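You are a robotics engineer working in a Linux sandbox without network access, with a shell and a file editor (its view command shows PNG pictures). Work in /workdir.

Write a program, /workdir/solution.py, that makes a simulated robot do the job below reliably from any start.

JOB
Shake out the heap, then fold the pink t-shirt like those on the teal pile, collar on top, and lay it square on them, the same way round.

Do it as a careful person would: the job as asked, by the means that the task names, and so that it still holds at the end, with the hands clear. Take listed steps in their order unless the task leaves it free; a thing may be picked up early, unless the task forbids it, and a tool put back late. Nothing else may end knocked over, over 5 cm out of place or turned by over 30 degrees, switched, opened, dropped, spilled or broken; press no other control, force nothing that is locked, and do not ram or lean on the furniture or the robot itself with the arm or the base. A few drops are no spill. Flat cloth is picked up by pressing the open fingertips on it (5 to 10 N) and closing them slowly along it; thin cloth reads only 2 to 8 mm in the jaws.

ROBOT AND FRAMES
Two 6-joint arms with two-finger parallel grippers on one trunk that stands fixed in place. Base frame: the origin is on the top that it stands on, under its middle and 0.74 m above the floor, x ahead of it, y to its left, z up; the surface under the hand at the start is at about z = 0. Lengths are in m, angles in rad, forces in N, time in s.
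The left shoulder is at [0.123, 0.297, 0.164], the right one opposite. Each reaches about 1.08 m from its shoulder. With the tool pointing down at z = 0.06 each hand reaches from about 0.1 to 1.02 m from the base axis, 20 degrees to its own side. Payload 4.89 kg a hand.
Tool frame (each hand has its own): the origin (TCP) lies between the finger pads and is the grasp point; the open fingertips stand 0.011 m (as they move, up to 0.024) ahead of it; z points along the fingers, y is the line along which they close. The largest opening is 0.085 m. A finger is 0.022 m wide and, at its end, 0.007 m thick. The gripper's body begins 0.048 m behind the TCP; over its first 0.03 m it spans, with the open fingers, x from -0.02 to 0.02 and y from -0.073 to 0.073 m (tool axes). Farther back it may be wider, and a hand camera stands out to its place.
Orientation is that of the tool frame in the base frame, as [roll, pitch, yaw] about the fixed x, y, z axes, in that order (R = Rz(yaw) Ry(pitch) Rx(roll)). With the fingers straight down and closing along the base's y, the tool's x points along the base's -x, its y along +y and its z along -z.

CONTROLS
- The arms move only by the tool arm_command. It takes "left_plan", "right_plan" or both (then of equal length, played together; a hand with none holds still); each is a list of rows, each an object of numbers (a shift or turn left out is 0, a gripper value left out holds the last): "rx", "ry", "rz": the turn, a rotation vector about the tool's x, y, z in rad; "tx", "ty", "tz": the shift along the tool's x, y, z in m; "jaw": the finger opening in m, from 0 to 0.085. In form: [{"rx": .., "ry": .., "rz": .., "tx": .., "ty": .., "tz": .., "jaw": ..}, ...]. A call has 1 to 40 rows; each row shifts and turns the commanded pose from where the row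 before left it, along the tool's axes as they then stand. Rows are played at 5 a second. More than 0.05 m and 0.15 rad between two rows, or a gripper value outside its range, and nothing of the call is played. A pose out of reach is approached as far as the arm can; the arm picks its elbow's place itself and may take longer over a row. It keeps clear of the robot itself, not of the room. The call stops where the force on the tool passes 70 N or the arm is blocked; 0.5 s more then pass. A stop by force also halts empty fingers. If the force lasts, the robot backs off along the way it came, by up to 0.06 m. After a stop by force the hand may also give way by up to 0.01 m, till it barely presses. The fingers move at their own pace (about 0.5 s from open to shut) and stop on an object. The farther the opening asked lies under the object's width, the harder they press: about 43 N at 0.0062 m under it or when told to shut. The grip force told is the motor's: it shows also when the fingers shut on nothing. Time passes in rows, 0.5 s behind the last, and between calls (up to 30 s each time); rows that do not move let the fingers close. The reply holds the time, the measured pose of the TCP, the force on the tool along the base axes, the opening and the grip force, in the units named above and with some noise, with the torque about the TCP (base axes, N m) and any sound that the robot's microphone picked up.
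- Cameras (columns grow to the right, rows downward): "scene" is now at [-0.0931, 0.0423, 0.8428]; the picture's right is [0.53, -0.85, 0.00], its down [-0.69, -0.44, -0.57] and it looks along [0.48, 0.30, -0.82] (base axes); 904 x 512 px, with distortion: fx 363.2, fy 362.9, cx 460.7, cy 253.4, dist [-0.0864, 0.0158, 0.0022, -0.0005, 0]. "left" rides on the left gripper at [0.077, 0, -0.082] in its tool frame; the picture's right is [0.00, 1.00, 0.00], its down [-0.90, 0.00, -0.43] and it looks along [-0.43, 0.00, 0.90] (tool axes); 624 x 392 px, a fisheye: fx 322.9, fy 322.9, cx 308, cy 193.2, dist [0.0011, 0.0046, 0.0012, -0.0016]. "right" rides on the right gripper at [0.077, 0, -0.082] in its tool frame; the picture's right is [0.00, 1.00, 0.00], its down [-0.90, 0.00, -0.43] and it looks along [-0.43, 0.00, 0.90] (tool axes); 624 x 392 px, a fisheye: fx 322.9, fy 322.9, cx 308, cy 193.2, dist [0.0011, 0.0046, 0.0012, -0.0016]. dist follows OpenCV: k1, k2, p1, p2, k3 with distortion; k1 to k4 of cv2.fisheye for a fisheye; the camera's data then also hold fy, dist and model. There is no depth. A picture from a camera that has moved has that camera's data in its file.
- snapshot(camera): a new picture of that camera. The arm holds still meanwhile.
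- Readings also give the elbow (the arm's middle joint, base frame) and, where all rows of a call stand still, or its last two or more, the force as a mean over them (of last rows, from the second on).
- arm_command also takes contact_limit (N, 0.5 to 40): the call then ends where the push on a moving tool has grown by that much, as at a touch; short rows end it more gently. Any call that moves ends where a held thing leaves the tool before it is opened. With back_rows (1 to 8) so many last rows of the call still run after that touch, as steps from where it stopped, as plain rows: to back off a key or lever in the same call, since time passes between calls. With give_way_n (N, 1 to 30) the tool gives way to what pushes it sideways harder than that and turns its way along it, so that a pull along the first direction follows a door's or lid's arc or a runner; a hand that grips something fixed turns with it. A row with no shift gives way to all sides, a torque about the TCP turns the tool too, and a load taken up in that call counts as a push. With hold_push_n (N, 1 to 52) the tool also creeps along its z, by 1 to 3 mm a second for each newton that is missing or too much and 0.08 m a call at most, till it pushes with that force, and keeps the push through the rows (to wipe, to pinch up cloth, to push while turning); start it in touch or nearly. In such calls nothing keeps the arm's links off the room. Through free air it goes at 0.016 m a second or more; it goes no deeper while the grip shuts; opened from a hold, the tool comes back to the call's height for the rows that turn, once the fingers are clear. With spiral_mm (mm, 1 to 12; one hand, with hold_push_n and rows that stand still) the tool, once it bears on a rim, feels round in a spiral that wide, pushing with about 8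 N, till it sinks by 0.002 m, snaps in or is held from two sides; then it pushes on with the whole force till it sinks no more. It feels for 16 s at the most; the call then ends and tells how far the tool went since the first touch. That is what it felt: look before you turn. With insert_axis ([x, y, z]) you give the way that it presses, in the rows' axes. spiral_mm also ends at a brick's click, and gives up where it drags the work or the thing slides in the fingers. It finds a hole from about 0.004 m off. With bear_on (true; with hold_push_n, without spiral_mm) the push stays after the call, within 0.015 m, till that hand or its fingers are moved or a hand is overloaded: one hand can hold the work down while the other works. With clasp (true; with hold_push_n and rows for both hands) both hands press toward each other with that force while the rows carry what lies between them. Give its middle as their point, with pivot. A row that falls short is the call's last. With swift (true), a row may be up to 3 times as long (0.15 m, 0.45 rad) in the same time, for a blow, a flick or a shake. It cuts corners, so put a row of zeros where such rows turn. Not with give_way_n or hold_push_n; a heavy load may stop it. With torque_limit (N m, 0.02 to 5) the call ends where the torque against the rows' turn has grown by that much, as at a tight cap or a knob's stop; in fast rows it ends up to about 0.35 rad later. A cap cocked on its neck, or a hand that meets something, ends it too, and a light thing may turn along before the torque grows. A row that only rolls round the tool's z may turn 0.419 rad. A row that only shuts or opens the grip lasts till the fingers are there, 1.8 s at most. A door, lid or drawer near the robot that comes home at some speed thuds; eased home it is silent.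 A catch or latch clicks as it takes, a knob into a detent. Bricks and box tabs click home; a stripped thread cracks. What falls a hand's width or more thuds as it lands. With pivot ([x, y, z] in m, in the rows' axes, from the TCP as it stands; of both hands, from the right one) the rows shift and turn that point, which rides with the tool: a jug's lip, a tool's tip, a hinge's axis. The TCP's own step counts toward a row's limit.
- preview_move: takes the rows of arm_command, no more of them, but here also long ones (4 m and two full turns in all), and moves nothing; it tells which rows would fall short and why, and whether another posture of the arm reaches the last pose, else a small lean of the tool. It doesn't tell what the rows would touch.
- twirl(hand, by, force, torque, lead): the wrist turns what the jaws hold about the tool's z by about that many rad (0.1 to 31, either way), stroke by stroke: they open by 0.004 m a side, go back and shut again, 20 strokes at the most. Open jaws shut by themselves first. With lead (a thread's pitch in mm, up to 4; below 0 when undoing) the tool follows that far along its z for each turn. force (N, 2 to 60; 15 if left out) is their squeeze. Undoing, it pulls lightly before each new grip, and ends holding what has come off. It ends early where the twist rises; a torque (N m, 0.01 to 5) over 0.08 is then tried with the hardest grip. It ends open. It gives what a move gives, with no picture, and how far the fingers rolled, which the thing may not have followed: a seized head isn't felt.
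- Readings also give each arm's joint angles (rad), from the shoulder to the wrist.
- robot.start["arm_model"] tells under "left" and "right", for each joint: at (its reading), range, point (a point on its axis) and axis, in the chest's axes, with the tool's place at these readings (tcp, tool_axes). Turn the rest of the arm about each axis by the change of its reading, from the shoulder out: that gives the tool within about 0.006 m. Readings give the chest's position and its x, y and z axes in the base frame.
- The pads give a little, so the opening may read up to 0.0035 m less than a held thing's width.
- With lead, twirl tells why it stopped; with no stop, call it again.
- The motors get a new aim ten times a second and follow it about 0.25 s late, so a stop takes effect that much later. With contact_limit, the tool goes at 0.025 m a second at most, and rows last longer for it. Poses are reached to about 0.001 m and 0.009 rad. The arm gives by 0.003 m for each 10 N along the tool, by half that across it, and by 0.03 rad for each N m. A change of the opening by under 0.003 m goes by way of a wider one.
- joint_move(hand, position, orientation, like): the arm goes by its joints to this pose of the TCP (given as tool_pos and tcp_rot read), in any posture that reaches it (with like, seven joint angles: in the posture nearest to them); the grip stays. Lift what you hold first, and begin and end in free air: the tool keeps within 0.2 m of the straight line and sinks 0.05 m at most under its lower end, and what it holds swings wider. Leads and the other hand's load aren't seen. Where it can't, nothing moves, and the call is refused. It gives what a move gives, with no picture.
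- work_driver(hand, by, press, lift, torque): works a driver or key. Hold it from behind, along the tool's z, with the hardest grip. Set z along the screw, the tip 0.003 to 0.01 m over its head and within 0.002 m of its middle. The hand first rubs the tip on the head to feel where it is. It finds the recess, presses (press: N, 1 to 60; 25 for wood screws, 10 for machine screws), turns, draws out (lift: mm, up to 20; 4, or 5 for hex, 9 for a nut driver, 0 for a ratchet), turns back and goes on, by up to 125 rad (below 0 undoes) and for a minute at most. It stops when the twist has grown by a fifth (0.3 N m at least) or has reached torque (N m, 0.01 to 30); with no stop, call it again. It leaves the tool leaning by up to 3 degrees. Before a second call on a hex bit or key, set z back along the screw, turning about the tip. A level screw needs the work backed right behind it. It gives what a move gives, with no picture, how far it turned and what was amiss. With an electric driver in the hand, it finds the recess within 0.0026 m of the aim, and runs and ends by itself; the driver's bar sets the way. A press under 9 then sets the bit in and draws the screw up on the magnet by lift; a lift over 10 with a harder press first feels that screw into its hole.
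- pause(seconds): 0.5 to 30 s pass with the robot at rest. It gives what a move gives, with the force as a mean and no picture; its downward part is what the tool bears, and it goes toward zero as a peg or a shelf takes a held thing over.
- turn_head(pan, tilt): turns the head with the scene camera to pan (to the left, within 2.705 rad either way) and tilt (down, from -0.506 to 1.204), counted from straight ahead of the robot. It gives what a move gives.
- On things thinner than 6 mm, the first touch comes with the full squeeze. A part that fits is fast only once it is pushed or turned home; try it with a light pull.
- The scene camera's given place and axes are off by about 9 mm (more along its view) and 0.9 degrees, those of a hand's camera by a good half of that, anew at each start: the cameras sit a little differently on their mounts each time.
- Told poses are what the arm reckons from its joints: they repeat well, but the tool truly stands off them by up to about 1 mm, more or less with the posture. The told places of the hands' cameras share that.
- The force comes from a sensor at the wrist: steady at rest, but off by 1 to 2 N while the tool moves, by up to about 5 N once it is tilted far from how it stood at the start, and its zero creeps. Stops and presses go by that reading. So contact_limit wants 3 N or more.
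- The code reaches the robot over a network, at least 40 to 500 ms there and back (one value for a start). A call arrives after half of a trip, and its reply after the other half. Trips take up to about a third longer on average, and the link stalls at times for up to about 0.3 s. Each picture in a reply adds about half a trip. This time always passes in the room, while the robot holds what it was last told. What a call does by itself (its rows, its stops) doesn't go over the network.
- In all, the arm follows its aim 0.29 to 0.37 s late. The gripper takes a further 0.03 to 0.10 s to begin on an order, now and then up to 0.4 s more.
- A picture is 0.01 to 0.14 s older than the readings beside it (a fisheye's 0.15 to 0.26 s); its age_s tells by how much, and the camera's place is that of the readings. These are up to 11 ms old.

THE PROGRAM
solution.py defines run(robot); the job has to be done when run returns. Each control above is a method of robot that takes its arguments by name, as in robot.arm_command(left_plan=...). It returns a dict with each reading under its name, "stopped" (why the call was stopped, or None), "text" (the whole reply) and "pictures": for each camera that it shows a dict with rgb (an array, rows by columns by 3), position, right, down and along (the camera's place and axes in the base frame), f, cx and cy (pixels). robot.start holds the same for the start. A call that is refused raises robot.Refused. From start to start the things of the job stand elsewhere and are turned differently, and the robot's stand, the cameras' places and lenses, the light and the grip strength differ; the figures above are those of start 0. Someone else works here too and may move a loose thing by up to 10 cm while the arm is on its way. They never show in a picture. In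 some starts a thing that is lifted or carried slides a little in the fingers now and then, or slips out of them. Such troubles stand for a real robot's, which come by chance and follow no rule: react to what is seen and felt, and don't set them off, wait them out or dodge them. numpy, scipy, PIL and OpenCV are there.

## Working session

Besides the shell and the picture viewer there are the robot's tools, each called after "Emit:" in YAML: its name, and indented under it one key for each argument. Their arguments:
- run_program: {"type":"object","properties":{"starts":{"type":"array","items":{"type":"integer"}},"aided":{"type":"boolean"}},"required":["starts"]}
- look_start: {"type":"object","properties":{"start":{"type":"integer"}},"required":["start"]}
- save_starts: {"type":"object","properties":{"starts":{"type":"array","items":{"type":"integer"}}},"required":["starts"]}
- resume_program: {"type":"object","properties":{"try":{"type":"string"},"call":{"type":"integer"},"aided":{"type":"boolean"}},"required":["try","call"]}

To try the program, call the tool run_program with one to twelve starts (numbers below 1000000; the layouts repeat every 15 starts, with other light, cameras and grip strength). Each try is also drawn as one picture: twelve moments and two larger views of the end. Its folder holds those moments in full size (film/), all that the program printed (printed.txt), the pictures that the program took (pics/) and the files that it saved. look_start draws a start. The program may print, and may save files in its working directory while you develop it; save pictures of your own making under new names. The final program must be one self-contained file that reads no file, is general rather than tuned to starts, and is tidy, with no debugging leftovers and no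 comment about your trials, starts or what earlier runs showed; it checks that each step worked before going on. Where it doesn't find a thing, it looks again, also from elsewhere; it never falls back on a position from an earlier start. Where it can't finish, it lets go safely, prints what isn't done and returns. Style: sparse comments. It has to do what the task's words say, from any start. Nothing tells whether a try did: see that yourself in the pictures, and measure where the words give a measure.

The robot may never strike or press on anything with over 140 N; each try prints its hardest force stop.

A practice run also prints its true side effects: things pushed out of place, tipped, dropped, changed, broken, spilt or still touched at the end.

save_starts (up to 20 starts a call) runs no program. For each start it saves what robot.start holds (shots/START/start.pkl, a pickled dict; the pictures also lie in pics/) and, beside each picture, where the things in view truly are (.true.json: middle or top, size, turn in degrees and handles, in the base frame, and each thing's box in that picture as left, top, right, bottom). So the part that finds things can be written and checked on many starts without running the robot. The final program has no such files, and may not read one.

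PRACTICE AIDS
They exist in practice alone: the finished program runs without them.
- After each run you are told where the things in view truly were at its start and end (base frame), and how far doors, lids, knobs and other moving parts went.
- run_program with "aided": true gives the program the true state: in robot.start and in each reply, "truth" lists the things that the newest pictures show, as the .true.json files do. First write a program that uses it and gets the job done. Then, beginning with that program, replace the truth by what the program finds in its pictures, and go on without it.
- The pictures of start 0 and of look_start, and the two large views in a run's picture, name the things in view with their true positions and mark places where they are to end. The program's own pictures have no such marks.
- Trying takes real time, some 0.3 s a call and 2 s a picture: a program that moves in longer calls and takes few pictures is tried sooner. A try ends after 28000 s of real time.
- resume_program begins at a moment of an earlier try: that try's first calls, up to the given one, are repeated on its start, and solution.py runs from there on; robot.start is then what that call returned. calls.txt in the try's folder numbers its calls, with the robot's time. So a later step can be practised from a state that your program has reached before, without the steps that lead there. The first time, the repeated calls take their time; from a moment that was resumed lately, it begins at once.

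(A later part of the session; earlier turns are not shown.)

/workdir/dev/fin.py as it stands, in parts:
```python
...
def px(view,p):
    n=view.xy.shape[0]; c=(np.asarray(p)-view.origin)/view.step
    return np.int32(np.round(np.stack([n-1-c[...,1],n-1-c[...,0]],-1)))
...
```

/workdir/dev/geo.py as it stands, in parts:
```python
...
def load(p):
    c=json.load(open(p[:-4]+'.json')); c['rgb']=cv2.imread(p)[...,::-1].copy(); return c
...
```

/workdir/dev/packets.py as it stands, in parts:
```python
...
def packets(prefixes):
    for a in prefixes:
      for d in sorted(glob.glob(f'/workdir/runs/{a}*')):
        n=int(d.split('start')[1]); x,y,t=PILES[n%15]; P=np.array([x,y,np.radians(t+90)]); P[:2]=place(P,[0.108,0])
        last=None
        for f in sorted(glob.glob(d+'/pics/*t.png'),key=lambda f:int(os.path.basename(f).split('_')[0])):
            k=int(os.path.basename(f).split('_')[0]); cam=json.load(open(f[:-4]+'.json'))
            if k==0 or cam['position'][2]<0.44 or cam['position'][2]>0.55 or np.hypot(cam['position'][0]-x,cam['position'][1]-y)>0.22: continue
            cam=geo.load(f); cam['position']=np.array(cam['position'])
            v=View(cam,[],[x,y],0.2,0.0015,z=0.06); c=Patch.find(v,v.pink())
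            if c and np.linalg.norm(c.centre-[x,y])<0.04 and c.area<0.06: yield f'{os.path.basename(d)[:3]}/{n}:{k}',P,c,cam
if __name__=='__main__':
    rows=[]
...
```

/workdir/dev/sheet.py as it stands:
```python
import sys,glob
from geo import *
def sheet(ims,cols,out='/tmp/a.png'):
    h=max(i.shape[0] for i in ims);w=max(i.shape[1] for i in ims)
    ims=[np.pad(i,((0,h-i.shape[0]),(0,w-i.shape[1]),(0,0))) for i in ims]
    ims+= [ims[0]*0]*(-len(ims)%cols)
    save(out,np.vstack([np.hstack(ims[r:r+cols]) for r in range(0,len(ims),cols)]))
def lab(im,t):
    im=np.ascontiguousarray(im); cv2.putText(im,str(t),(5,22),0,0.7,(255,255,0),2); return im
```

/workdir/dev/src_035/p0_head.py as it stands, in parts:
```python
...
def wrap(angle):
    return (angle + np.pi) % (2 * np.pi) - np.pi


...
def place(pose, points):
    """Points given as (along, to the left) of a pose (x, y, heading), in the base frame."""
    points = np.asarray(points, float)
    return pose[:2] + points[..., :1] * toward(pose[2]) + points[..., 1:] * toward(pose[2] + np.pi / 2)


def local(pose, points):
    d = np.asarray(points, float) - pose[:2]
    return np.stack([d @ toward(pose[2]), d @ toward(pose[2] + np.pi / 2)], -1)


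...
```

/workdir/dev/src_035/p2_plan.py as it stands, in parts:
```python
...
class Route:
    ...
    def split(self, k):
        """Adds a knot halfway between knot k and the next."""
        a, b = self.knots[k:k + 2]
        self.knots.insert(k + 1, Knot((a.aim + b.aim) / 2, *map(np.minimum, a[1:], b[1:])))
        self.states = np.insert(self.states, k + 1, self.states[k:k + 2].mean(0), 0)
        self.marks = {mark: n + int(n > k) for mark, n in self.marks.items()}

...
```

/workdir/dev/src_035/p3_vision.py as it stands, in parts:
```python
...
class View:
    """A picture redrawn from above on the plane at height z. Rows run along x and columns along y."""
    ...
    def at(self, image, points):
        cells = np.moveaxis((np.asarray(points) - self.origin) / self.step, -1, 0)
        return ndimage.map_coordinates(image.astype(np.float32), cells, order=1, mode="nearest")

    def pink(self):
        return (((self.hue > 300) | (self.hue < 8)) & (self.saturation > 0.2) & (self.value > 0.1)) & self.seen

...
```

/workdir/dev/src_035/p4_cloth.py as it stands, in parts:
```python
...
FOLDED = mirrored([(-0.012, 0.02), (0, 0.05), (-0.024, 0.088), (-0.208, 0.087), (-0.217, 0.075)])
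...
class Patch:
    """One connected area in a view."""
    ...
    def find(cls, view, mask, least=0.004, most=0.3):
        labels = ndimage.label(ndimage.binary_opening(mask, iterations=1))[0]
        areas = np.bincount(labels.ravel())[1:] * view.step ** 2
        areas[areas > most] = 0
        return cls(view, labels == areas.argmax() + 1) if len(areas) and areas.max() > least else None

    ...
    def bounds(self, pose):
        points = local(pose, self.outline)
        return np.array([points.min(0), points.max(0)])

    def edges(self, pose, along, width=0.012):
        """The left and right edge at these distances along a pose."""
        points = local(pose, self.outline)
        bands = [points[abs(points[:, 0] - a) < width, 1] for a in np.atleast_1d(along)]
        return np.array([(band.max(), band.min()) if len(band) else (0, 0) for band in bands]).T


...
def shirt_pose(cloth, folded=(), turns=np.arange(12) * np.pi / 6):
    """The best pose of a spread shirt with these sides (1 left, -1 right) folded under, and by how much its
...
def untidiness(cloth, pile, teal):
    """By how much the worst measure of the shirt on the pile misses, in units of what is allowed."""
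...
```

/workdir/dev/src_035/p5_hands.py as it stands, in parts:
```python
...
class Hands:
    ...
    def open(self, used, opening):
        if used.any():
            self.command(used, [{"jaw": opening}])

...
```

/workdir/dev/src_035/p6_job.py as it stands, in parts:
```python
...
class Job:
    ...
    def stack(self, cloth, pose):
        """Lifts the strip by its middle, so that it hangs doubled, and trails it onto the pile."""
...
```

Emit:
run_program:
  starts: [316,317,321,322,325,326,328,329,332,336,340,341]

```text
start 316: the program ran to its end; ended at 747 s after 342 calls; force stops 0; side effects: none; picture: runs/036_start316/film.png
truly, at the start (base frame, m): pink t-shirt middle [0.323, 0.31, 0.032], its own corners (two of the hem, then the upper outer ends) [[0.238, 0.319, 0.002], [0.317, 0.316, 0.001], [0.342, 0.201, 0.001], [0.29, 0.397, 0.001]], the middle of its top edge [0.402, 0.258, 0.002], 21% lying open; stick pin leaflet middle [0.574, 0.815, 0.353], turned -90.0 degrees; charm display leaflet middle [0.574, 0.815, 0.053], turned -90.0 degrees
truly, at the end (base frame, m): pink t-shirt middle [0.102, -0.201, 0.055], its own corners (two of the hem, then the upper outer ends) [[0.193, -0.224, 0.051], [0.152, -0.281, 0.05], [0.155, -0.175, 0.059], [0.131, -0.252, 0.046]], the middle of its top edge [0.212, -0.228, 0.043], 29% lying open; folded teal t-shirt middle [0.104, -0.208, 0.031], turned -110.0 degrees
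The shirt lies folded on the pile.

start 317: the program ran to its end; ended at 781 s after 407 calls; force stops 0; side effects: none; picture: runs/036_start317/film.png
truly, at the start (base frame, m): pink t-shirt middle [0.298, 0.306, 0.032], its own corners (two of the hem, then the upper outer ends) [[0.212, 0.295, 0.002], [0.29, 0.311, 0.001], [0.342, 0.205, 0.001], [0.244, 0.383, 0.001]], the middle of its top edge [0.387, 0.275, 0.002], 20% lying open; stick pin leaflet middle [0.524, 0.765, 0.353], turned -90.0 degrees; charm display leaflet middle [0.524, 0.765, 0.053], turned -90.0 degrees
truly, at the end (base frame, m): pink t-shirt middle [0.055, -0.18, 0.057], its own corners (two of the hem, then the upper outer ends) [[0.151, -0.144, 0.046], [0.141, -0.23, 0.046], [0.092, -0.145, 0.066], [0.096, -0.207, 0.048]], the middle of its top edge [0.16, -0.168, 0.043], 28% lying open; folded teal t-shirt middle [0.062, -0.189, 0.031], turned -87.0 degrees; folded teal t-shirt middle [0.072, -0.183, 0.01], turned -90.0 degrees
The shirt lies folded on the pile.

start 321: the program ran to its end; ended at 237 s after 133 calls; force stops 0; side effects: none; picture: runs/036_start321/film.png
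truly, at the start (base frame, m): pink t-shirt middle [0.398, 0.4, 0.032], its own corners (two of the hem, then the upper outer ends) [[0.322, 0.358, 0.002], [0.389, 0.401, 0.002], [0.476, 0.323, 0.001], [0.319, 0.451, 0.001]], the middle of its top edge [0.491, 0.404, 0.002], 20% lying open; stick pin leaflet middle [0.574, 0.815, 0.353], turned -90.0 degrees; charm display leaflet middle [0.574, 0.815, 0.053], turned -90.0 degrees; folded teal t-shirt middle [0.159, -0.209, 0.031], turned -86.0 degrees
truly, at the end (base frame, m): pink t-shirt middle [0.156, -0.203, 0.057], its own corners (two of the hem, then the upper outer ends) [[0.248, -0.158, 0.051], [0.227, -0.239, 0.051], [0.194, -0.174, 0.065], [0.194, -0.229, 0.056]], the middle of its top edge [0.258, -0.194, 0.043], 26% lying open; folded teal t-shirt middle [0.159, -0.209, 0.031], turned -86.0 degrees; folded teal t-shirt middle [0.171, -0.203, 0.01], turned -89.0 degrees
The shirt lies folded on the pile.

start 322: the program ran to its end; ended at 829 s after 399 calls; force stops 0; side effects: none; picture: runs/036_start322/film.png
truly, at the start (base frame, m): pink t-shirt middle [0.505, -0.511, 0.032], its own corners (two of the hem, then the upper outer ends) [[0.572, -0.456, 0.002], [0.514, -0.51, 0.002], [0.415, -0.447, 0.001], [0.59, -0.548, 0.001]], the middle of its top edge [0.413, -0.529, 0.002], 21% lying open; folded teal t-shirt middle [0.337, -0.007, 0.031], turned 131.0 degrees; folded teal t-shirt middle [0.329, -0.013, 0.01], turned 128.0 degrees; stick pin leaflet middle [0.666, -0.982, 0.353], turned 135.0 degrees
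truly, at the end (base frame, m): pink t-shirt middle [0.34, -0.006, 0.057], its own corners (two of the hem, then the upper outer ends) [[0.305, -0.084, 0.068], [0.232, -0.013, 0.052], [0.327, -0.053, 0.054], [0.288, -0.01, 0.053]], the middle of its top edge [0.254, -0.072, 0.043], 27% lying open; folded teal t-shirt middle [0.338, -0.007, 0.031], turned 131.0 degrees; folded teal t-shirt middle [0.329, -0.013, 0.01], turned 128.0 degrees
The shirt lies folded on the pile.

start 325: the program ran to its end; ended at 223 s after 128 calls; force stops 0; side effects: none; picture: runs/036_start325/film.png
truly, at the start (base frame, m): pink t-shirt middle [0.313, 0.381, 0.032], its own corners (two of the hem, then the upper outer ends) [[0.226, 0.382, 0.002], [0.305, 0.387, 0.001], [0.341, 0.275, 0.001], [0.27, 0.464, 0.001]], the middle of its top edge [0.396, 0.337, 0.002], 20% lying open; stick pin leaflet middle [0.524, 0.765, 0.353], turned -90.0 degrees
truly, at the end (base frame, m): pink t-shirt middle [0.027, -0.172, 0.056], its own corners (two of the hem, then the upper outer ends) [[0.129, -0.167, 0.048], [0.093, -0.228, 0.049], [0.06, -0.124, 0.065], [0.037, -0.23, 0.064]], the middle of its top edge [0.138, -0.192, 0.043], 26% lying open; folded teal t-shirt middle [0.037, -0.174, 0.031], turned -102.0 degrees; folded teal t-shirt middle [0.046, -0.176, 0.01], turned -104.0 degrees
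The shirt lies folded on the pile.

start 326: the program ran to its end; ended at 3431 s after 1620 calls; force stops 0; side effects: none; picture: runs/036_start326/film.png
truly, at the start (base frame, m): pink t-shirt middle [0.587, -0.486, 0.032], its own corners (two of the hem, then the upper outer ends) [[0.661, -0.441, 0.002], [0.596, -0.486, 0.002], [0.506, -0.41, 0.001], [0.667, -0.534, 0.001]], the middle of its top edge [0.493, -0.492, 0.002], 21% lying open; folded teal t-shirt middle [0.263, 0.037, 0.031], turned 105.0 degrees; folded teal t-shirt middle [0.259, 0.029, 0.01], turned 102.0 degrees
truly, at the end (base frame, m): pink t-shirt middle [0.261, 0.036, 0.056], its own corners (two of the hem, then the upper outer ends) [[0.175, -0.053, 0.046], [0.141, 0.107, 0.038], [0.211, 0.011, 0.06], [0.211, 0.039, 0.047]], the middle of its top edge [0.16, 0.006, 0.05], 29% lying open; folded teal t-shirt middle [0.264, 0.037, 0.031], turned 105.0 degrees; folded teal t-shirt middle [0.259, 0.029, 0.01], turned 102.0 degrees
Trying again: a move ended early: out of reach
Trying again: a move ended early: stopped in row 8 (right hand): the held thing left the tool; the commanded pose is now the measured one
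Not done: the shirt lies on the pile, but not neatly

start 328: the program ran to its end; ended at 237 s after 132 calls; force stops 0; side effects: none; picture: runs/036_start328/film.png
truly, at the start (base frame, m): pink t-shirt middle [0.291, 0.413, 0.032], its own corners (two of the hem, then the upper outer ends) [[0.205, 0.41, 0.002], [0.284, 0.418, 0.002], [0.326, 0.309, 0.001], [0.244, 0.494, 0.001]], the middle of its top edge [0.376, 0.374, 0.002], 21% lying open; stick pin leaflet middle [0.574, 0.815, 0.353], turned -90.0 degrees; charm display leaflet middle [0.574, 0.815, 0.053], turned -90.0 degrees
truly, at the end (base frame, m): pink t-shirt middle [0.085, -0.179, 0.056], its own corners (two of the hem, then the upper outer ends) [[0.178, -0.178, 0.052], [0.159, -0.269, 0.047], [0.14, -0.177, 0.066], [0.121, -0.214, 0.047]], the middle of its top edge [0.19, -0.205, 0.043], 27% lying open; folded teal t-shirt middle [0.095, -0.181, 0.031], turned -103.0 degrees; folded teal t-shirt middle [0.105, -0.181, 0.01], turned -106.0 degrees
The shirt lies folded on the pile.

start 329: the program ran to its end; ended at 326 s after 155 calls; force stops 0; side effects: none; picture: runs/036_start329/film.png
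truly, at the start (base frame, m): pink t-shirt middle [0.519, -0.528, 0.032], its own corners (two of the hem, then the upper outer ends) [[0.583, -0.471, 0.002], [0.527, -0.527, 0.002], [0.426, -0.468, 0.001], [0.606, -0.562, 0.001]], the middle of its top edge [0.427, -0.551, 0.002], 21% lying open; folded teal t-shirt middle [0.267, 0.057, 0.031], turned 121.0 degrees; folded teal t-shirt middle [0.259, 0.051, 0.01], turned 119.0 degrees
truly, at the end (base frame, m): pink t-shirt middle [0.275, 0.058, 0.056], its own corners (two of the hem, then the upper outer ends) [[0.224, 0.007, 0.074], [0.168, 0.048, 0.048], [0.267, 0.011, 0.075], [0.217, 0.042, 0.047]], the middle of its top edge [0.186, 0.003, 0.045], 26% lying open; folded teal t-shirt middle [0.267, 0.057, 0.031], turned 121.0 degrees; folded teal t-shirt middle [0.259, 0.051, 0.01], turned 119.0 degrees
The shirt lies folded on the pile.

start 332: the program ran to its end; ended at 816 s after 431 calls; force stops 0; side effects: none; picture: runs/036_start332/film.png
truly, at the start (base frame, m): pink t-shirt middle [0.298, 0.306, 0.032], its own corners (two of the hem, then the upper outer ends) [[0.212, 0.295, 0.002], [0.29, 0.311, 0.001], [0.342, 0.205, 0.001], [0.244, 0.383, 0.001]], the middle of its top edge [0.387, 0.275, 0.002], 20% lying open; stick pin leaflet middle [0.524, 0.765, 0.353], turned -90.0 degrees
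truly, at the end (base frame, m): pink t-shirt middle [0.052, -0.183, 0.056], its own corners (two of the hem, then the upper outer ends) [[0.119, -0.154, 0.066], [0.14, -0.234, 0.047], [0.121, -0.165, 0.057], [0.069, -0.222, 0.056]], the middle of its top edge [0.157, -0.169, 0.043], 27% lying open; folded teal t-shirt middle [0.061, -0.189, 0.031], turned -87.0 degrees; folded teal t-shirt middle [0.072, -0.183, 0.01], turned -90.0 degrees
The shirt lies folded on the pile.

start 336: the program ran to its end; ended at 226 s after 131 calls; force stops 0; side effects: none; picture: runs/036_start336/film.png
truly, at the start (base frame, m): pink t-shirt middle [0.398, 0.4, 0.032], its own corners (two of the hem, then the upper outer ends) [[0.322, 0.358, 0.002], [0.389, 0.401, 0.002], [0.476, 0.323, 0.001], [0.319, 0.451, 0.001]], the middle of its top edge [0.491, 0.404, 0.002], 20% lying open; stick pin leaflet middle [0.574, 0.815, 0.353], turned -90.0 degrees
truly, at the end (base frame, m): pink t-shirt middle [0.15, -0.206, 0.057], its own corners (two of the hem, then the upper outer ends) [[0.243, -0.191, 0.053], [0.221, -0.229, 0.054], [0.197, -0.175, 0.062], [0.174, -0.234, 0.062]], the middle of its top edge [0.259, -0.201, 0.045], 26% lying open; folded teal t-shirt middle [0.159, -0.209, 0.031], turned -86.0 degrees; folded teal t-shirt middle [0.171, -0.203, 0.01], turned -89.0 degrees
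The shirt lies folded on the pile.

start 340: the program ran to its end; ended at 230 s after 130 calls; force stops 0; side effects: none; picture: runs/036_start340/film.png
truly, at the start (base frame, m): pink t-shirt middle [0.313, 0.381, 0.032], its own corners (two of the hem, then the upper outer ends) [[0.226, 0.382, 0.002], [0.305, 0.387, 0.001], [0.341, 0.275, 0.001], [0.27, 0.464, 0.001]], the middle of its top edge [0.396, 0.337, 0.002], 20% lying open; stick pin leaflet middle [0.524, 0.765, 0.353], turned -90.0 degrees
truly, at the end (base frame, m): pink t-shirt middle [0.027, -0.175, 0.057], its own corners (two of the hem, then the upper outer ends) [[0.122, -0.174, 0.049], [0.094, -0.256, 0.048], [0.076, -0.168, 0.07], [0.04, -0.198, 0.051]], the middle of its top edge [0.132, -0.2, 0.043], 27% lying open; folded teal t-shirt middle [0.037, -0.174, 0.031], turned -102.0 degrees; folded teal t-shirt middle [0.046, -0.176, 0.01], turned -104.0 degrees
The shirt lies folded on the pile.

start 341: the program ran to its end; ended at 531 s after 283 calls; force stops 0; side effects: none; picture: runs/036_start341/film.png
truly, at the start (base frame, m): pink t-shirt middle [0.587, -0.486, 0.032], its own corners (two of the hem, then the upper outer ends) [[0.661, -0.441, 0.002], [0.596, -0.486, 0.002], [0.506, -0.41, 0.001], [0.667, -0.534, 0.001]], the middle of its top edge [0.493, -0.492, 0.002], 21% lying open; folded teal t-shirt middle [0.263, 0.037, 0.031], turned 105.0 degrees; folded teal t-shirt middle [0.259, 0.029, 0.01], turned 102.0 degrees; stick pin leaflet middle [0.666, -0.982, 0.353], turned 135.0 degrees
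truly, at the end (base frame, m): pink t-shirt middle [0.263, 0.036, 0.056], its own corners (two of the hem, then the upper outer ends) [[0.185, -0.004, 0.059], [0.155, 0.079, 0.045], [0.209, 0.006, 0.069], [0.214, 0.048, 0.057]], the middle of its top edge [0.159, 0.006, 0.045], 28% lying open; folded teal t-shirt middle [0.263, 0.037, 0.031], turned 105.0 degrees; folded teal t-shirt middle [0.259, 0.029, 0.01], turned 102.0 degrees
The shirt lies folded on the pile.
```

```bash
cd /workdir/dev; python fin.py 036; cp /tmp/a.png /tmp/b.png; cat > /tmp/n.py <<'EOF'
import sys; sys.path.insert(0,'/workdir/dev')
from packets import *
ims=[]
for name,P,c,cam in packets(['036']):
    u=untidiness(c,P,np.zeros((0,2)))
    print(name, 'U %.2f'%u, (c.bounds(P)*1000).round().tolist())
    if '/326' in name:
        v=View(cam,[],place(P,[-0.108,0]),0.17,0.34/380,z=0.055); im=np.ascontiguousarray(np.clip(v.rgb,0,255).astype(np.uint8)[::-1,::-1])
        cv2.polylines(im,[px(v,place(P,FOLDED))],True,(255,255,0),1,cv2.LINE_AA)
        ims.append(lab(im,name+' %.2f'%u))
sheet(ims,4)
EOF
python /tmp/n.py
```

```text
316 x [-104.  121.] y [-95. 106.] size [[224. 200.]]
317 x [-113.  110.] y [-94. 108.] size [[223. 201.]]
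321 x [-116.  109.] y [-84. 112.] size [[225. 196.]]
322 x [-104.  125.] y [-109.   95.] size [[229. 204.]]
325 x [-116.  110.] y [-85.  98.] size [[226. 182.]]
326 x [-109.  117.] y [-120.  102.] size [[226. 222.]]
328 x [-124.  102.] y [-96. 102.] size [[226. 197.]]
329 x [-118.  112.] y [-97. 102.] size [[230. 198.]]
332 x [-108.  116.] y [-102.   98.] size [[224. 200.]]
336 x [-118.  111.] y [-89.  94.] size [[229. 183.]]
340 x [-118.  110.] y [-98.  96.] size [[228. 194.]]
341 x [-106.  119.] y [-99. 107.] size [[224. 206.]]
036/316:156 U 0.82 [[-214.0, -104.0], [5.0, 93.0]]
036/316:390 U 0.71 [[-210.0, -94.0], [11.0, 104.0]]
036/317:153 U 0.80 [[-223.0, -111.0], [1.0, 95.0]]
036/317:455 U 0.68 [[-220.0, -92.0], [1.0, 106.0]]
036/321:161 U 1.00 [[-223.0, -83.0], [-1.0, 111.0]]
036/322:158 U 1.23 [[-217.0, -118.0], [11.0, 87.0]]
036/322:448 U 0.91 [[-211.0, -108.0], [15.0, 94.0]]
036/325:156 U 0.84 [[-222.0, -84.0], [0.0, 96.0]]
036/326:155 U 1.20 [[-221.0, -107.0], [2.0, 107.0]]
036/326:556 U 2.32 [[-228.0, -124.0], [-2.0, 112.0]]
036/326:810 U 1.31 [[-221.0, -102.0], [3.0, 114.0]]
036/326:991 U 1.17 [[-216.0, -119.0], [12.0, 93.0]]
036/326:1216 U 1.33 [[-220.0, -83.0], [-4.0, 124.0]]
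036/326:1473 U 1.06 [[-220.0, -98.0], [-1.0, 113.0]]
036/326:1487 U 1.33 [[-222.0, -111.0], [-5.0, 105.0]]
036/326:1698 U 1.44 [[-216.0, -118.0], [7.0, 101.0]]
036/328:160 U 0.84 [[-230.0, -94.0], [-9.0, 101.0]]
036/329:188 U 0.77 [[-224.0, -96.0], [2.0, 100.0]]
036/332:154 U 1.27 [[-217.0, -116.0], [6.0, 100.0]]
036/332:321 U 0.91 [[-214.0, -107.0], [5.0, 96.0]]
036/332:480 U 0.80 [[-214.0, -101.0], [7.0, 97.0]]
036/336:159 U 0.71 [[-224.0, -88.0], [2.0, 93.0]]
036/340:157 U 0.69 [[-225.0, -96.0], [-0.0, 95.0]]
036/341:153 U 1.25 [[-223.0, -104.0], [-5.0, 111.0]]
036/341:324 U 0.79 [[-213.0, -98.0], [8.0, 106.0]]
```

View /tmp/b.png

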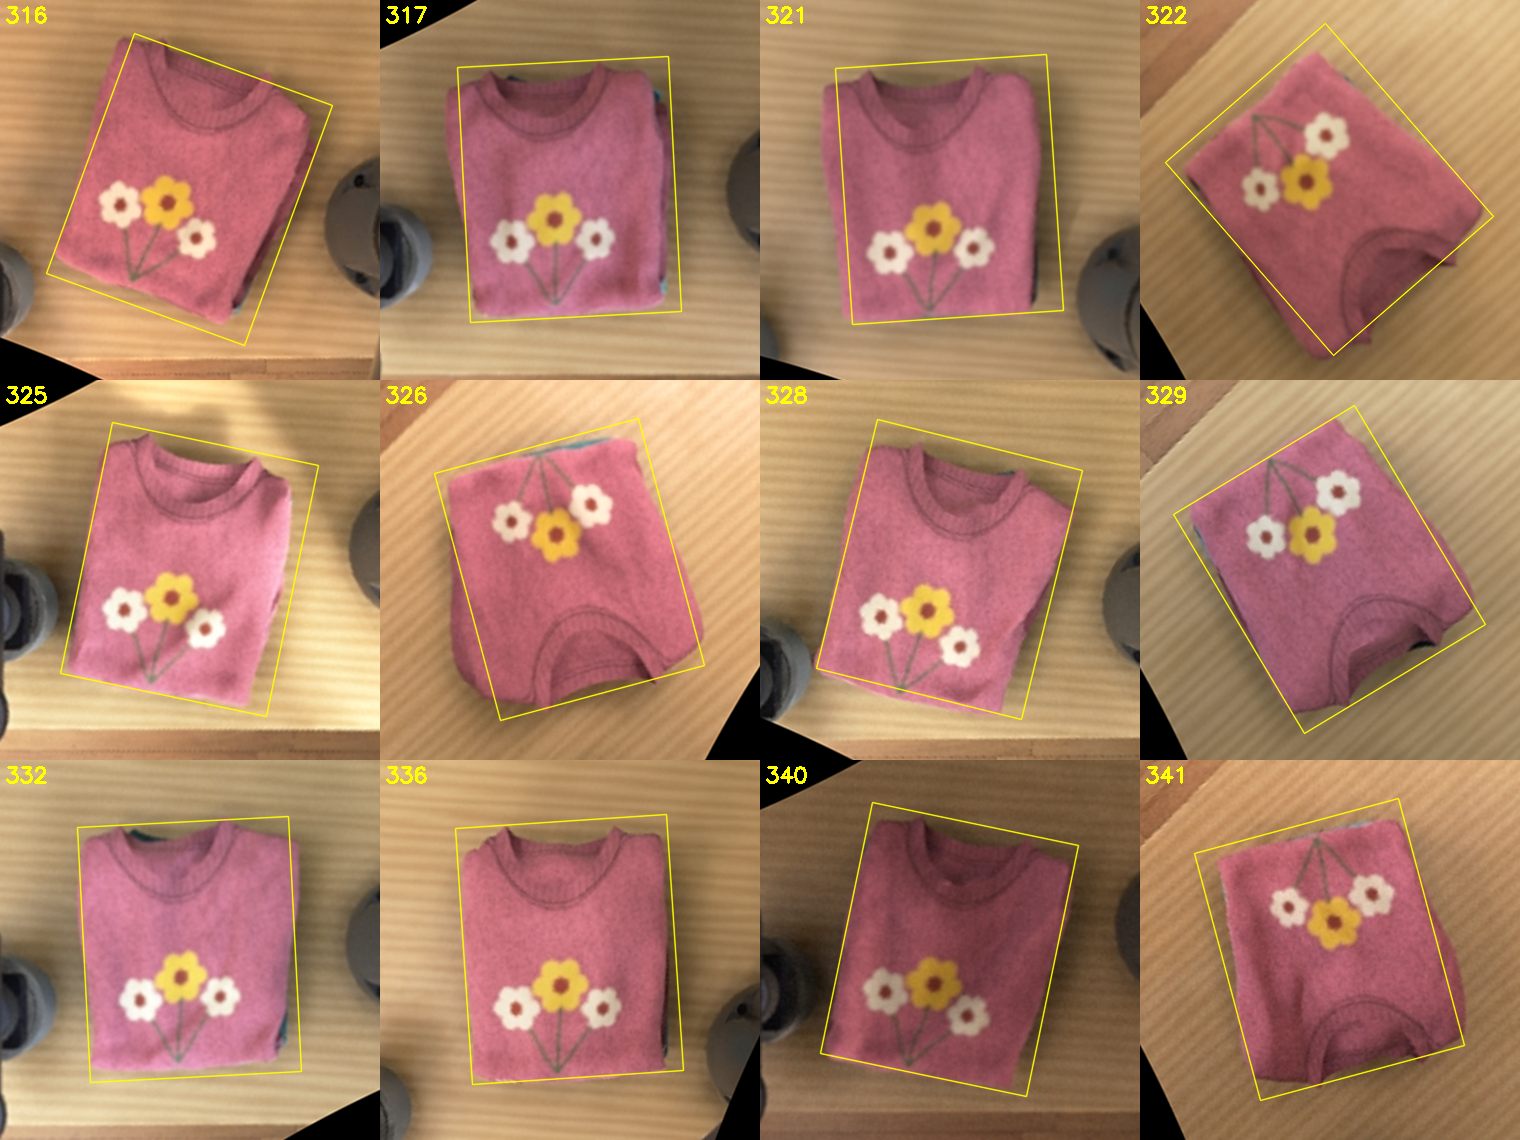

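View /tmp/a.png

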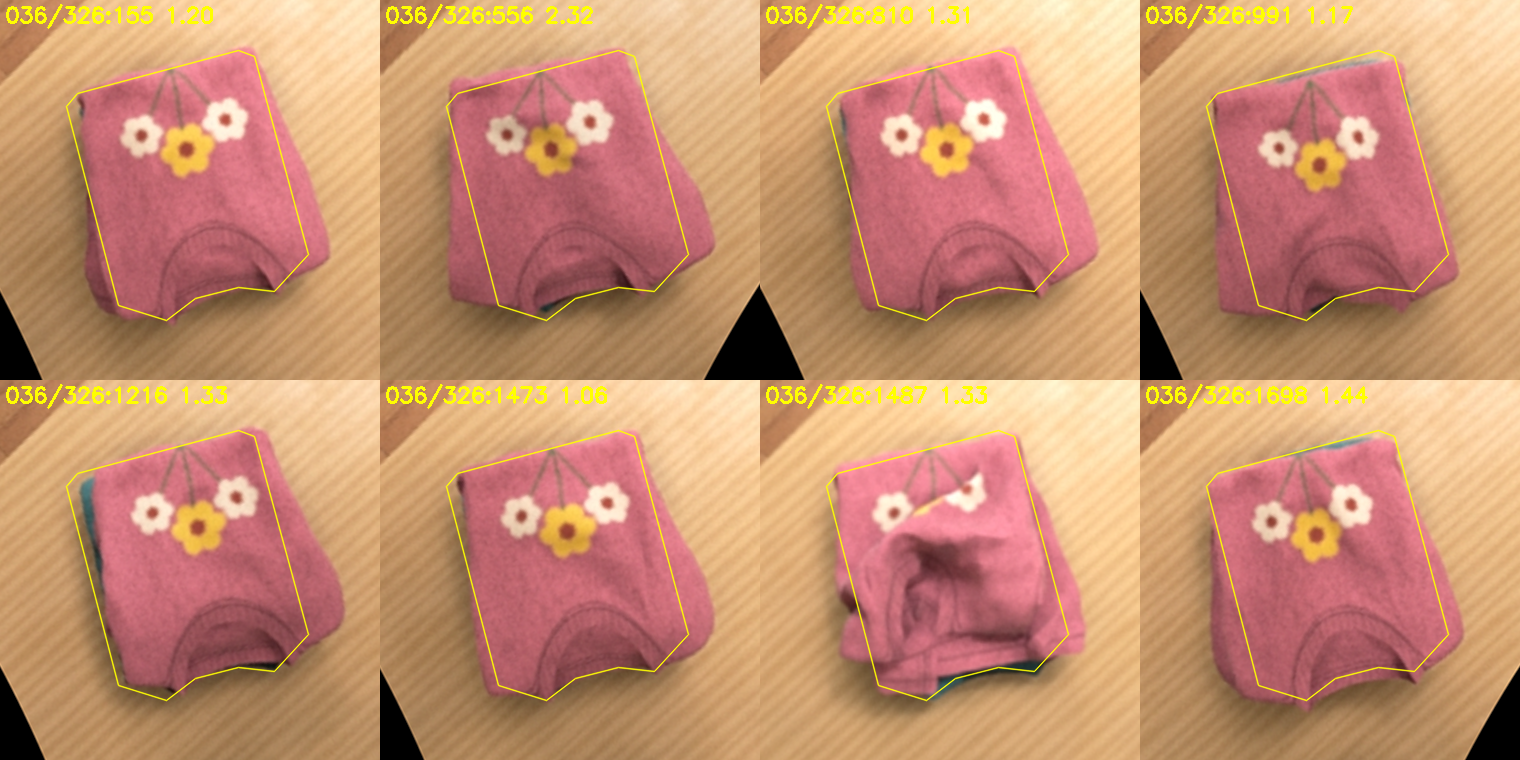

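```bash
cd /workdir/dev; cat > strips.py <<'EOF'
"""The strip before each stacking with the packet after it, from raw pictures."""
from packets import *
import pickle
def pairs(prefixes):
    for name,P,c,cam in packets(prefixes):
        run,rest=name.split('/'); n,k=map(int,rest.split(':')); d=f'/workdir/runs/{run}_start{n}'
        fs=[f for f in sorted(glob.glob(d+'/pics/*t.png'),key=lambda f:int(os.path.basename(f).split('_')[0])) if k-26<int(os.path.basename(f).split('_')[0])<k]
        strip=None; hov=[]
        for f in fs:
            j=json.load(open(f[:-4]+'.json'))
            if j['position'][2]>0.56:
                cm=geo.load(f); cm['position']=np.array(cm['position'])
                v=View(cm,[],cm['position'],0.45,0.0015,z=0.008); s=Patch.find(v,v.pink())
                if s and 0.06<s.area<0.09: strip=s; hov=[]
            elif j['position'][2]<0.35: hov.append(j)
        if strip is None: continue
        pose,mis=shirt_pose(strip,[1,-1])
        if mis<2: yield name,n,P,c,strip,pose,hov
if __name__=='__main__':
    rows=[]; ims=[]
    for name,n,P,c,s,pose,hov in pairs(sys.argv[1:]):
        e0=s.edges(pose,[-0.05,-0.1,-0.22,-0.38]); b=c.bounds(P)
        e1=c.edges(P,b[1,0]-np.array([0.05,0.1,0.18]))
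        u=untidiness(c,P,np.zeros((0,2)))
        rows.append((n%15,name,u,pose,P,e0,e1))
        print(n%15,name,'U %.2f'%u,'pose',pose[:2].round(2),'turn %.0f'%np.degrees(wrap(P[2]-pose[2])),'go',(local(P,pose[:2])*100).round(),'strip w',((e0[0]-e0[1])*1000).round(),'packet w',((e1[0]-e1[1])*1000).round(),flush=True)
        if n%15==11:
            g=place(pose,np.stack(np.meshgrid(np.arange(0.04,-0.47,-0.0015),np.arange(0.14,-0.14,-0.0015),indexing='ij'),-1))
            ims.append(lab(np.clip(np.dstack([s.view.at(s.view.rgb[...,i],g) for i in range(3)]),0,255).astype(np.uint8),name[4:]+' %.2f'%u))
    pickle.dump(rows,open('/tmp/rows.pkl','wb')); sheet(ims,8)
EOF
python strips.py 031 035 036 034 033 | sort -n
```

```text
0 031/210:157 U 0.57 pose [0.56 0.11] turn -7 go [27. 36.] strip w [178. 173. 171. 166.] packet w [200. 196. 177.]
0 035/300:159 U 0.95 pose [0.56 0.12] turn -10 go [27. 37.] strip w [182. 180. 176. 173.] packet w [198. 195. 180.]
0 035/300:332 U 1.56 pose [0.56 0.12] turn -9 go [27. 37.] strip w [183. 186. 182. 182.] packet w [221. 215. 187.]
0 035/300:525 U 0.85 pose [0.55 0.25] turn -31 go [23. 49.] strip w [192. 195. 184. 171.] packet w [207. 205. 182.]
1 031/211:159 U 1.20 pose [0.55 0.08] turn -20 go [21. 42.] strip w [171. 171. 168. 165.] packet w [206. 196. 174.]
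1 031/211:444 U 1.23 pose [0.55 0.08] turn -20 go [22. 42.] strip w [171. 171. 168. 167.] packet w [215. 208. 174.]
1 031/211:611 U 0.94 pose [0.56 0.05] turn -17 go [23. 40.] strip w [163. 165. 166. 163.] packet w [196. 190. 171.]
1 031/211:765 U 0.98 pose [0.56 0.07] turn -19 go [23. 42.] strip w [177. 173. 164. 158.] packet w [206. 202. 175.]
1 033/151:161 U 1.36 pose [0.55 0.09] turn -19 go [21. 43.] strip w [168. 170. 174. 180.] packet w [217. 204. 189.]
1 033/181:159 U 1.05 pose [0.54 0.11] turn -17 go [20. 45.] strip w [179. 177. 171. 160.] packet w [211. 205. 177.]
1 034/151:163 U 0.72 pose [0.55 0.09] turn -19 go [20. 44.] strip w [174. 174. 170. 170.] packet w [190. 191. 173.]
1 034/166:153 U 1.13 pose [0.57 0.17] turn -42 go [19. 52.] strip w [173. 173. 169. 170.] packet w [210. 200. 172.]
1 034/181:160 U 0.83 pose [0.54 0.11] turn -18 go [20. 45.] strip w [175. 176. 173. 167.] packet w [206. 203. 179.]
1 035/301:159 U 0.98 pose [0.52 0.2 ] turn -43 go [15. 53.] strip w [173. 169. 166. 170.] packet w [194. 190. 169.]
1 035/301:366 U 1.07 pose [ 0.42 -0.07] turn 46 go [14. 23.] strip w [175. 176. 178. 175.] packet w [211. 201. 176.]
1 035/301:592 U 1.58 pose [ 0.42 -0.07] turn 45 go [14. 23.] strip w [180. 180. 177. 181.] packet w [222. 211. 181.]
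1 035/301:734 U 0.82 pose [0.53 0.2 ] turn -42 go [15. 52.] strip w [177. 175. 170. 170.] packet w [206. 198. 172.]
1 036/316:156 U 0.82 pose [0.56 0.14] turn -20 go [21. 48.] strip w [174. 173. 170. 165.] packet w [196. 186. 171.]
1 036/316:390 U 0.71 pose [0.56 0.12] turn -19 go [21. 47.] strip w [173. 170. 165. 161.] packet w [197. 193. 172.]
2 031/212:153 U 0.84 pose [0.47 0.  ] turn 47 go [31. 17.] strip w [173. 172. 175. 171.] packet w [201. 194. 178.]
2 036/317:153 U 0.80 pose [0.53 0.18] turn -20 go [38. 35.] strip w [175. 179. 178. 177.] packet w [206. 200. 180.]
2 036/317:455 U 0.68 pose [ 0.47 -0.06] turn 47 go [30. 11.] strip w [170. 172. 172. 169.] packet w [197. 194. 176.]
2 036/332:154 U 1.27 pose [0.57 0.11] turn 3 go [41. 27.] strip w [177. 177. 173. 170.] packet w [215. 202. 174.]
2 036/332:321 U 0.91 pose [0.57 0.13] turn -0 go [41. 29.] strip w [175. 176. 171. 161.] packet w [201. 194. 168.]
2 036/332:480 U 0.80 pose [0.57 0.1 ] turn 3 go [41. 26.] strip w [171. 171. 165. 162.] packet w [196. 193. 172.]
3 031/213:159 U 1.04 pose [0.54 0.07] turn -7 go [22. 32.] strip w [180. 176. 169. 172.] packet w [201. 195. 172.]
3 031/213:331 U 0.93 pose [0.55 0.09] turn -9 go [23. 35.] strip w [173. 170. 165. 168.] packet w [190. 184. 165.]
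3 031/213:495 U 0.69 pose [0.55 0.1 ] turn -11 go [23. 36.] strip w [177. 176. 177. 174.] packet w [192. 191. 178.]
3 035/303:159 U 0.80 pose [0.55 0.09] turn -10 go [23. 35.] strip w [174. 171. 168. 170.] packet w [194. 190. 176.]
4 031/214:347 U 0.84 pose [0.55 0.09] turn 3 go [35. 27.] strip w [174. 174. 171. 165.] packet w [202. 199. 180.]
4 034/154:156 U 0.68 pose [0.56 0.1 ] turn 3 go [36. 29.] strip w [164. 165. 161. 161.] packet w [188. 182. 163.]
4 035/304:398 U 0.72 pose [0.54 0.22] turn -19 go [34. 41.] strip w [178. 179. 172. 174.] packet w [187. 184. 173.]
5 031/200:171 U 0.61 pose [ 0.4  -0.23] turn 70 go [32. -6.] strip w [180. 176. 175. 167.] packet w [197. 196. 178.]
5 035/305:159 U 1.14 pose [ 0.4  -0.24] turn 71 go [31. -7.] strip w [173. 173. 172. 168.] packet w [202. 194. 170.]
5 035/305:320 U 1.04 pose [0.33 0.18] turn -86 go [26. 35.] strip w [187. 182. 171. 168.] packet w [209. 204. 180.]
5 035/305:325 U 0.99 pose [0.33 0.18] turn -86 go [26. 35.] strip w [187. 182. 171. 168.] packet w [209. 203. 180.]
5 035/305:487 U 0.78 pose [ 0.39 -0.23] turn 70 go [31. -6.] strip w [176. 173. 170. 170.] packet w [191. 196. 182.]
6 036/321:161 U 1.00 pose [0.55 0.09] turn 4 go [30. 28.] strip w [176. 174. 176. 176.] packet w [192. 191. 173.]
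7 031/202:154 U 0.82 pose [ 0.35 -0.44] turn -4 go [17. 33.] strip w [170. 169. 167. 162.] packet w [204. 196. 164.]
7 035/307:159 U 1.03 pose [ 0.44 -0.52] turn -28 go [15. 45.] strip w [173. 171. 166. 170.] packet w [210. 196. 170.]
7 035/307:409 U 0.79 pose [ 0.45 -0.5 ] turn -28 go [13. 44.] strip w [172. 170. 172. 173.] packet w [203. 192. 171.]
7 036/322:158 U 1.23 pose [ 0.46 -0.52] turn -26 go [13. 47.] strip w [170. 166. 161. 156.] packet w [205. 197. 168.]
7 036/322:448 U 0.91 pose [ 0.45 -0.13] turn 109 go [-12.  17.] strip w [162. 161. 162. 160.] packet w [201. 192. 167.]
8 035/308:163 U 0.98 pose [ 0.46 -0.04] turn 44 go [33. 14.] strip w [174. 181. 183. 173.] packet w [207. 207. 186.]
8 035/308:328 U 0.65 pose [ 0.47 -0.04] turn 42 go [35. 14.] strip w [168. 171. 169. 165.] packet w [200. 194. 173.]
10 036/325:156 U 0.84 pose [0.52 0.18] turn -34 go [30. 45.] strip w [168. 166. 168. 169.] packet w [176. 178. 168.]
10 036/340:157 U 0.69 pose [0.55 0.09] turn -11 go [34. 36.] strip w [174. 173. 173. 170.] packet w [189. 188. 174.]
11 031/206:156 U 0.93 pose [ 0.28 -0.3 ] turn 14 go [-4. 33.] strip w [176. 171. 168. 165.] packet w [205. 192. 172.]
11 031/206:353 U 1.07 pose [ 0.28 -0.29] turn 14 go [-4. 32.] strip w [181. 179. 174. 164.] packet w [198. 204. 177.]
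11 031/206:513 U 0.90 pose [ 0.29 -0.36] turn -7 go [-3. 39.] strip w [169. 167. 167. 162.] packet w [203. 197. 169.]
11 031/206:685 U 0.74 pose [ 0.28 -0.31] turn 13 go [-4. 34.] strip w [179. 178. 169. 167.] packet w [204. 196. 171.]
11 033/161:161 U 1.04 pose [ 0.31 -0.31] turn 17 go [-6. 35.] strip w [171. 176. 178. 186.] packet w [211. 206. 178.]
11 033/176:153 U 1.73 pose [ 0.31 -0.31] turn 17 go [-6. 35.] strip w [162. 163. 172. 171.] packet w [224. 208. 179.]
11 033/191:154 U 1.03 pose [ 0.26 -0.31] turn 15 go [-2. 33.] strip w [167. 165. 164. 162.] packet w [210. 202. 175.]
11 034/161:163 U 1.94 pose [ 0.31 -0.31] turn 16 go [-6. 35.] strip w [177. 174. 170. 179.] packet w [229. 213. 179.]
11 034/176:154 U 0.79 pose [ 0.31 -0.32] turn 15 go [-6. 36.] strip w [174. 170. 168. 171.] packet w [196. 187. 172.]
11 034/191:156 U 1.75 pose [ 0.26 -0.31] turn 14 go [-2. 33.] strip w [177. 177. 168. 161.] packet w [225. 218. 185.]
11 035/311:158 U 0.68 pose [ 0.23 -0.33] turn -5 go [ 1. 34.] strip w [176. 174. 169. 169.] packet w [198. 190. 170.]
11 036/326:1216 U 1.33 pose [ 0.27 -0.39] turn -29 go [ 0. 42.] strip w [175. 174. 169. 171.] packet w [204. 197. 170.]
11 036/326:1473 U 1.06 pose [ 0.24 -0.35] turn -10 go [ 1. 37.] strip w [168. 168. 169. 170.] packet w [211. 202. 168.]
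11 036/326:155 U 1.20 pose [ 0.23 -0.33] turn -8 go [ 2. 35.] strip w [175. 176. 168. 163.] packet w [214. 201. 172.]
11 036/326:1698 U 1.44 pose [ 0.23 -0.33] turn -8 go [ 2. 35.] strip w [178. 176. 177. 173.] packet w [218. 211. 176.]
11 036/326:556 U 2.32 pose [ 0.22 -0.33] turn -7 go [ 3. 34.] strip w [178. 176. 169. 167.] packet w [236. 218. 176.]
11 036/326:810 U 1.31 pose [ 0.23 -0.32] turn -5 go [ 2. 34.] strip w [177. 175. 175. 174.] packet w [216. 206. 172.]
11 036/326:991 U 1.17 pose [ 0.33 -0.11] turn 59 go [-14.  16.] strip w [186. 180. 176. 175.] packet w [212. 202. 176.]
11 036/341:153 U 1.25 pose [ 0.25 -0.3 ] turn 15 go [-1. 32.] strip w [174. 170. 164. 164.] packet w [214. 200. 168.]
11 036/341:324 U 0.79 pose [ 0.25 -0.3 ] turn 15 go [-1. 33.] strip w [176. 176. 170. 164.] packet w [202. 197. 171.]
12 031/207:253 U 1.06 pose [ 0.39 -0.56] turn -12 go [33. 41.] strip w [179. 175. 172. 172.] packet w [208. 203. 172.]
12 031/207:423 U 0.88 pose [ 0.28 -0.36] turn 36 go [22. 21.] strip w [172. 174. 171. 174.] packet w [194. 190. 172.]
12 033/162:156 U 0.59 pose [ 0.28 -0.35] turn 38 go [21. 21.] strip w [171. 170. 174. 180.] packet w [197. 191. 170.]
12 033/177:158 U 1.63 pose [ 0.28 -0.39] turn 15 go [25. 22.] strip w [170. 169. 170. 184.] packet w [222. 216. 174.]
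12 033/192:156 U 0.79 pose [ 0.28 -0.36] turn 16 go [22. 21.] strip w [173. 170. 165. 165.] packet w [189. 187. 162.]
12 034/162:172 U 0.94 pose [ 0.28 -0.37] turn 18 go [23. 22.] strip w [170. 167. 169. 164.] packet w [195. 200. 175.]
12 034/177:183 U 0.82 pose [ 0.29 -0.39] turn 14 go [25. 24.] strip w [182. 178. 167. 167.] packet w [194. 192. 170.]
12 034/192:164 U 0.78 pose [ 0.28 -0.38] turn 13 go [24. 23.] strip w [156. 157. 151. 161.] packet w [186. 179. 159.]
12 035/312:202 U 0.68 pose [ 0.34 -0.39] turn 14 go [21. 28.] strip w [168. 167. 164. 168.] packet w [184. 180. 164.]
13 031/208:156 U 1.06 pose [0.56 0.14] turn -12 go [27. 43.] strip w [179. 178. 179. 173.] packet w [209. 201. 176.]
13 031/208:279 U 1.13 pose [0.55 0.15] turn -15 go [26. 43.] strip w [185. 180. 158. 162.] packet w [201. 199. 171.]
13 035/313:156 U 1.51 pose [0.58 0.09] turn -14 go [29. 38.] strip w [180. 179. 173. 173.] packet w [219. 208. 178.]
13 035/313:325 U 0.77 pose [0.57 0.08] turn -12 go [29. 38.] strip w [170. 167. 165. 173.] packet w [194. 194. 169.]
13 036/328:160 U 0.84 pose [0.6  0.06] turn -13 go [32. 36.] strip w [169. 173. 172. 165.] packet w [194. 187. 171.]
14 031/209:155 U 0.69 pose [ 0.31 -0.34] turn 33 go [ 6. 36.] strip w [171. 171. 171. 162.] packet w [194. 186. 172.]
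14 035/314:198 U 0.68 pose [ 0.31 -0.31] turn 34 go [ 5. 34.] strip w [173. 174. 165. 167.] packet w [198. 195. 173.]
14 036/329:188 U 0.77 pose [ 0.3  -0.43] turn -15 go [11. 43.] strip w [169. 166. 162. 164.] packet w [196. 192. 168.]
```

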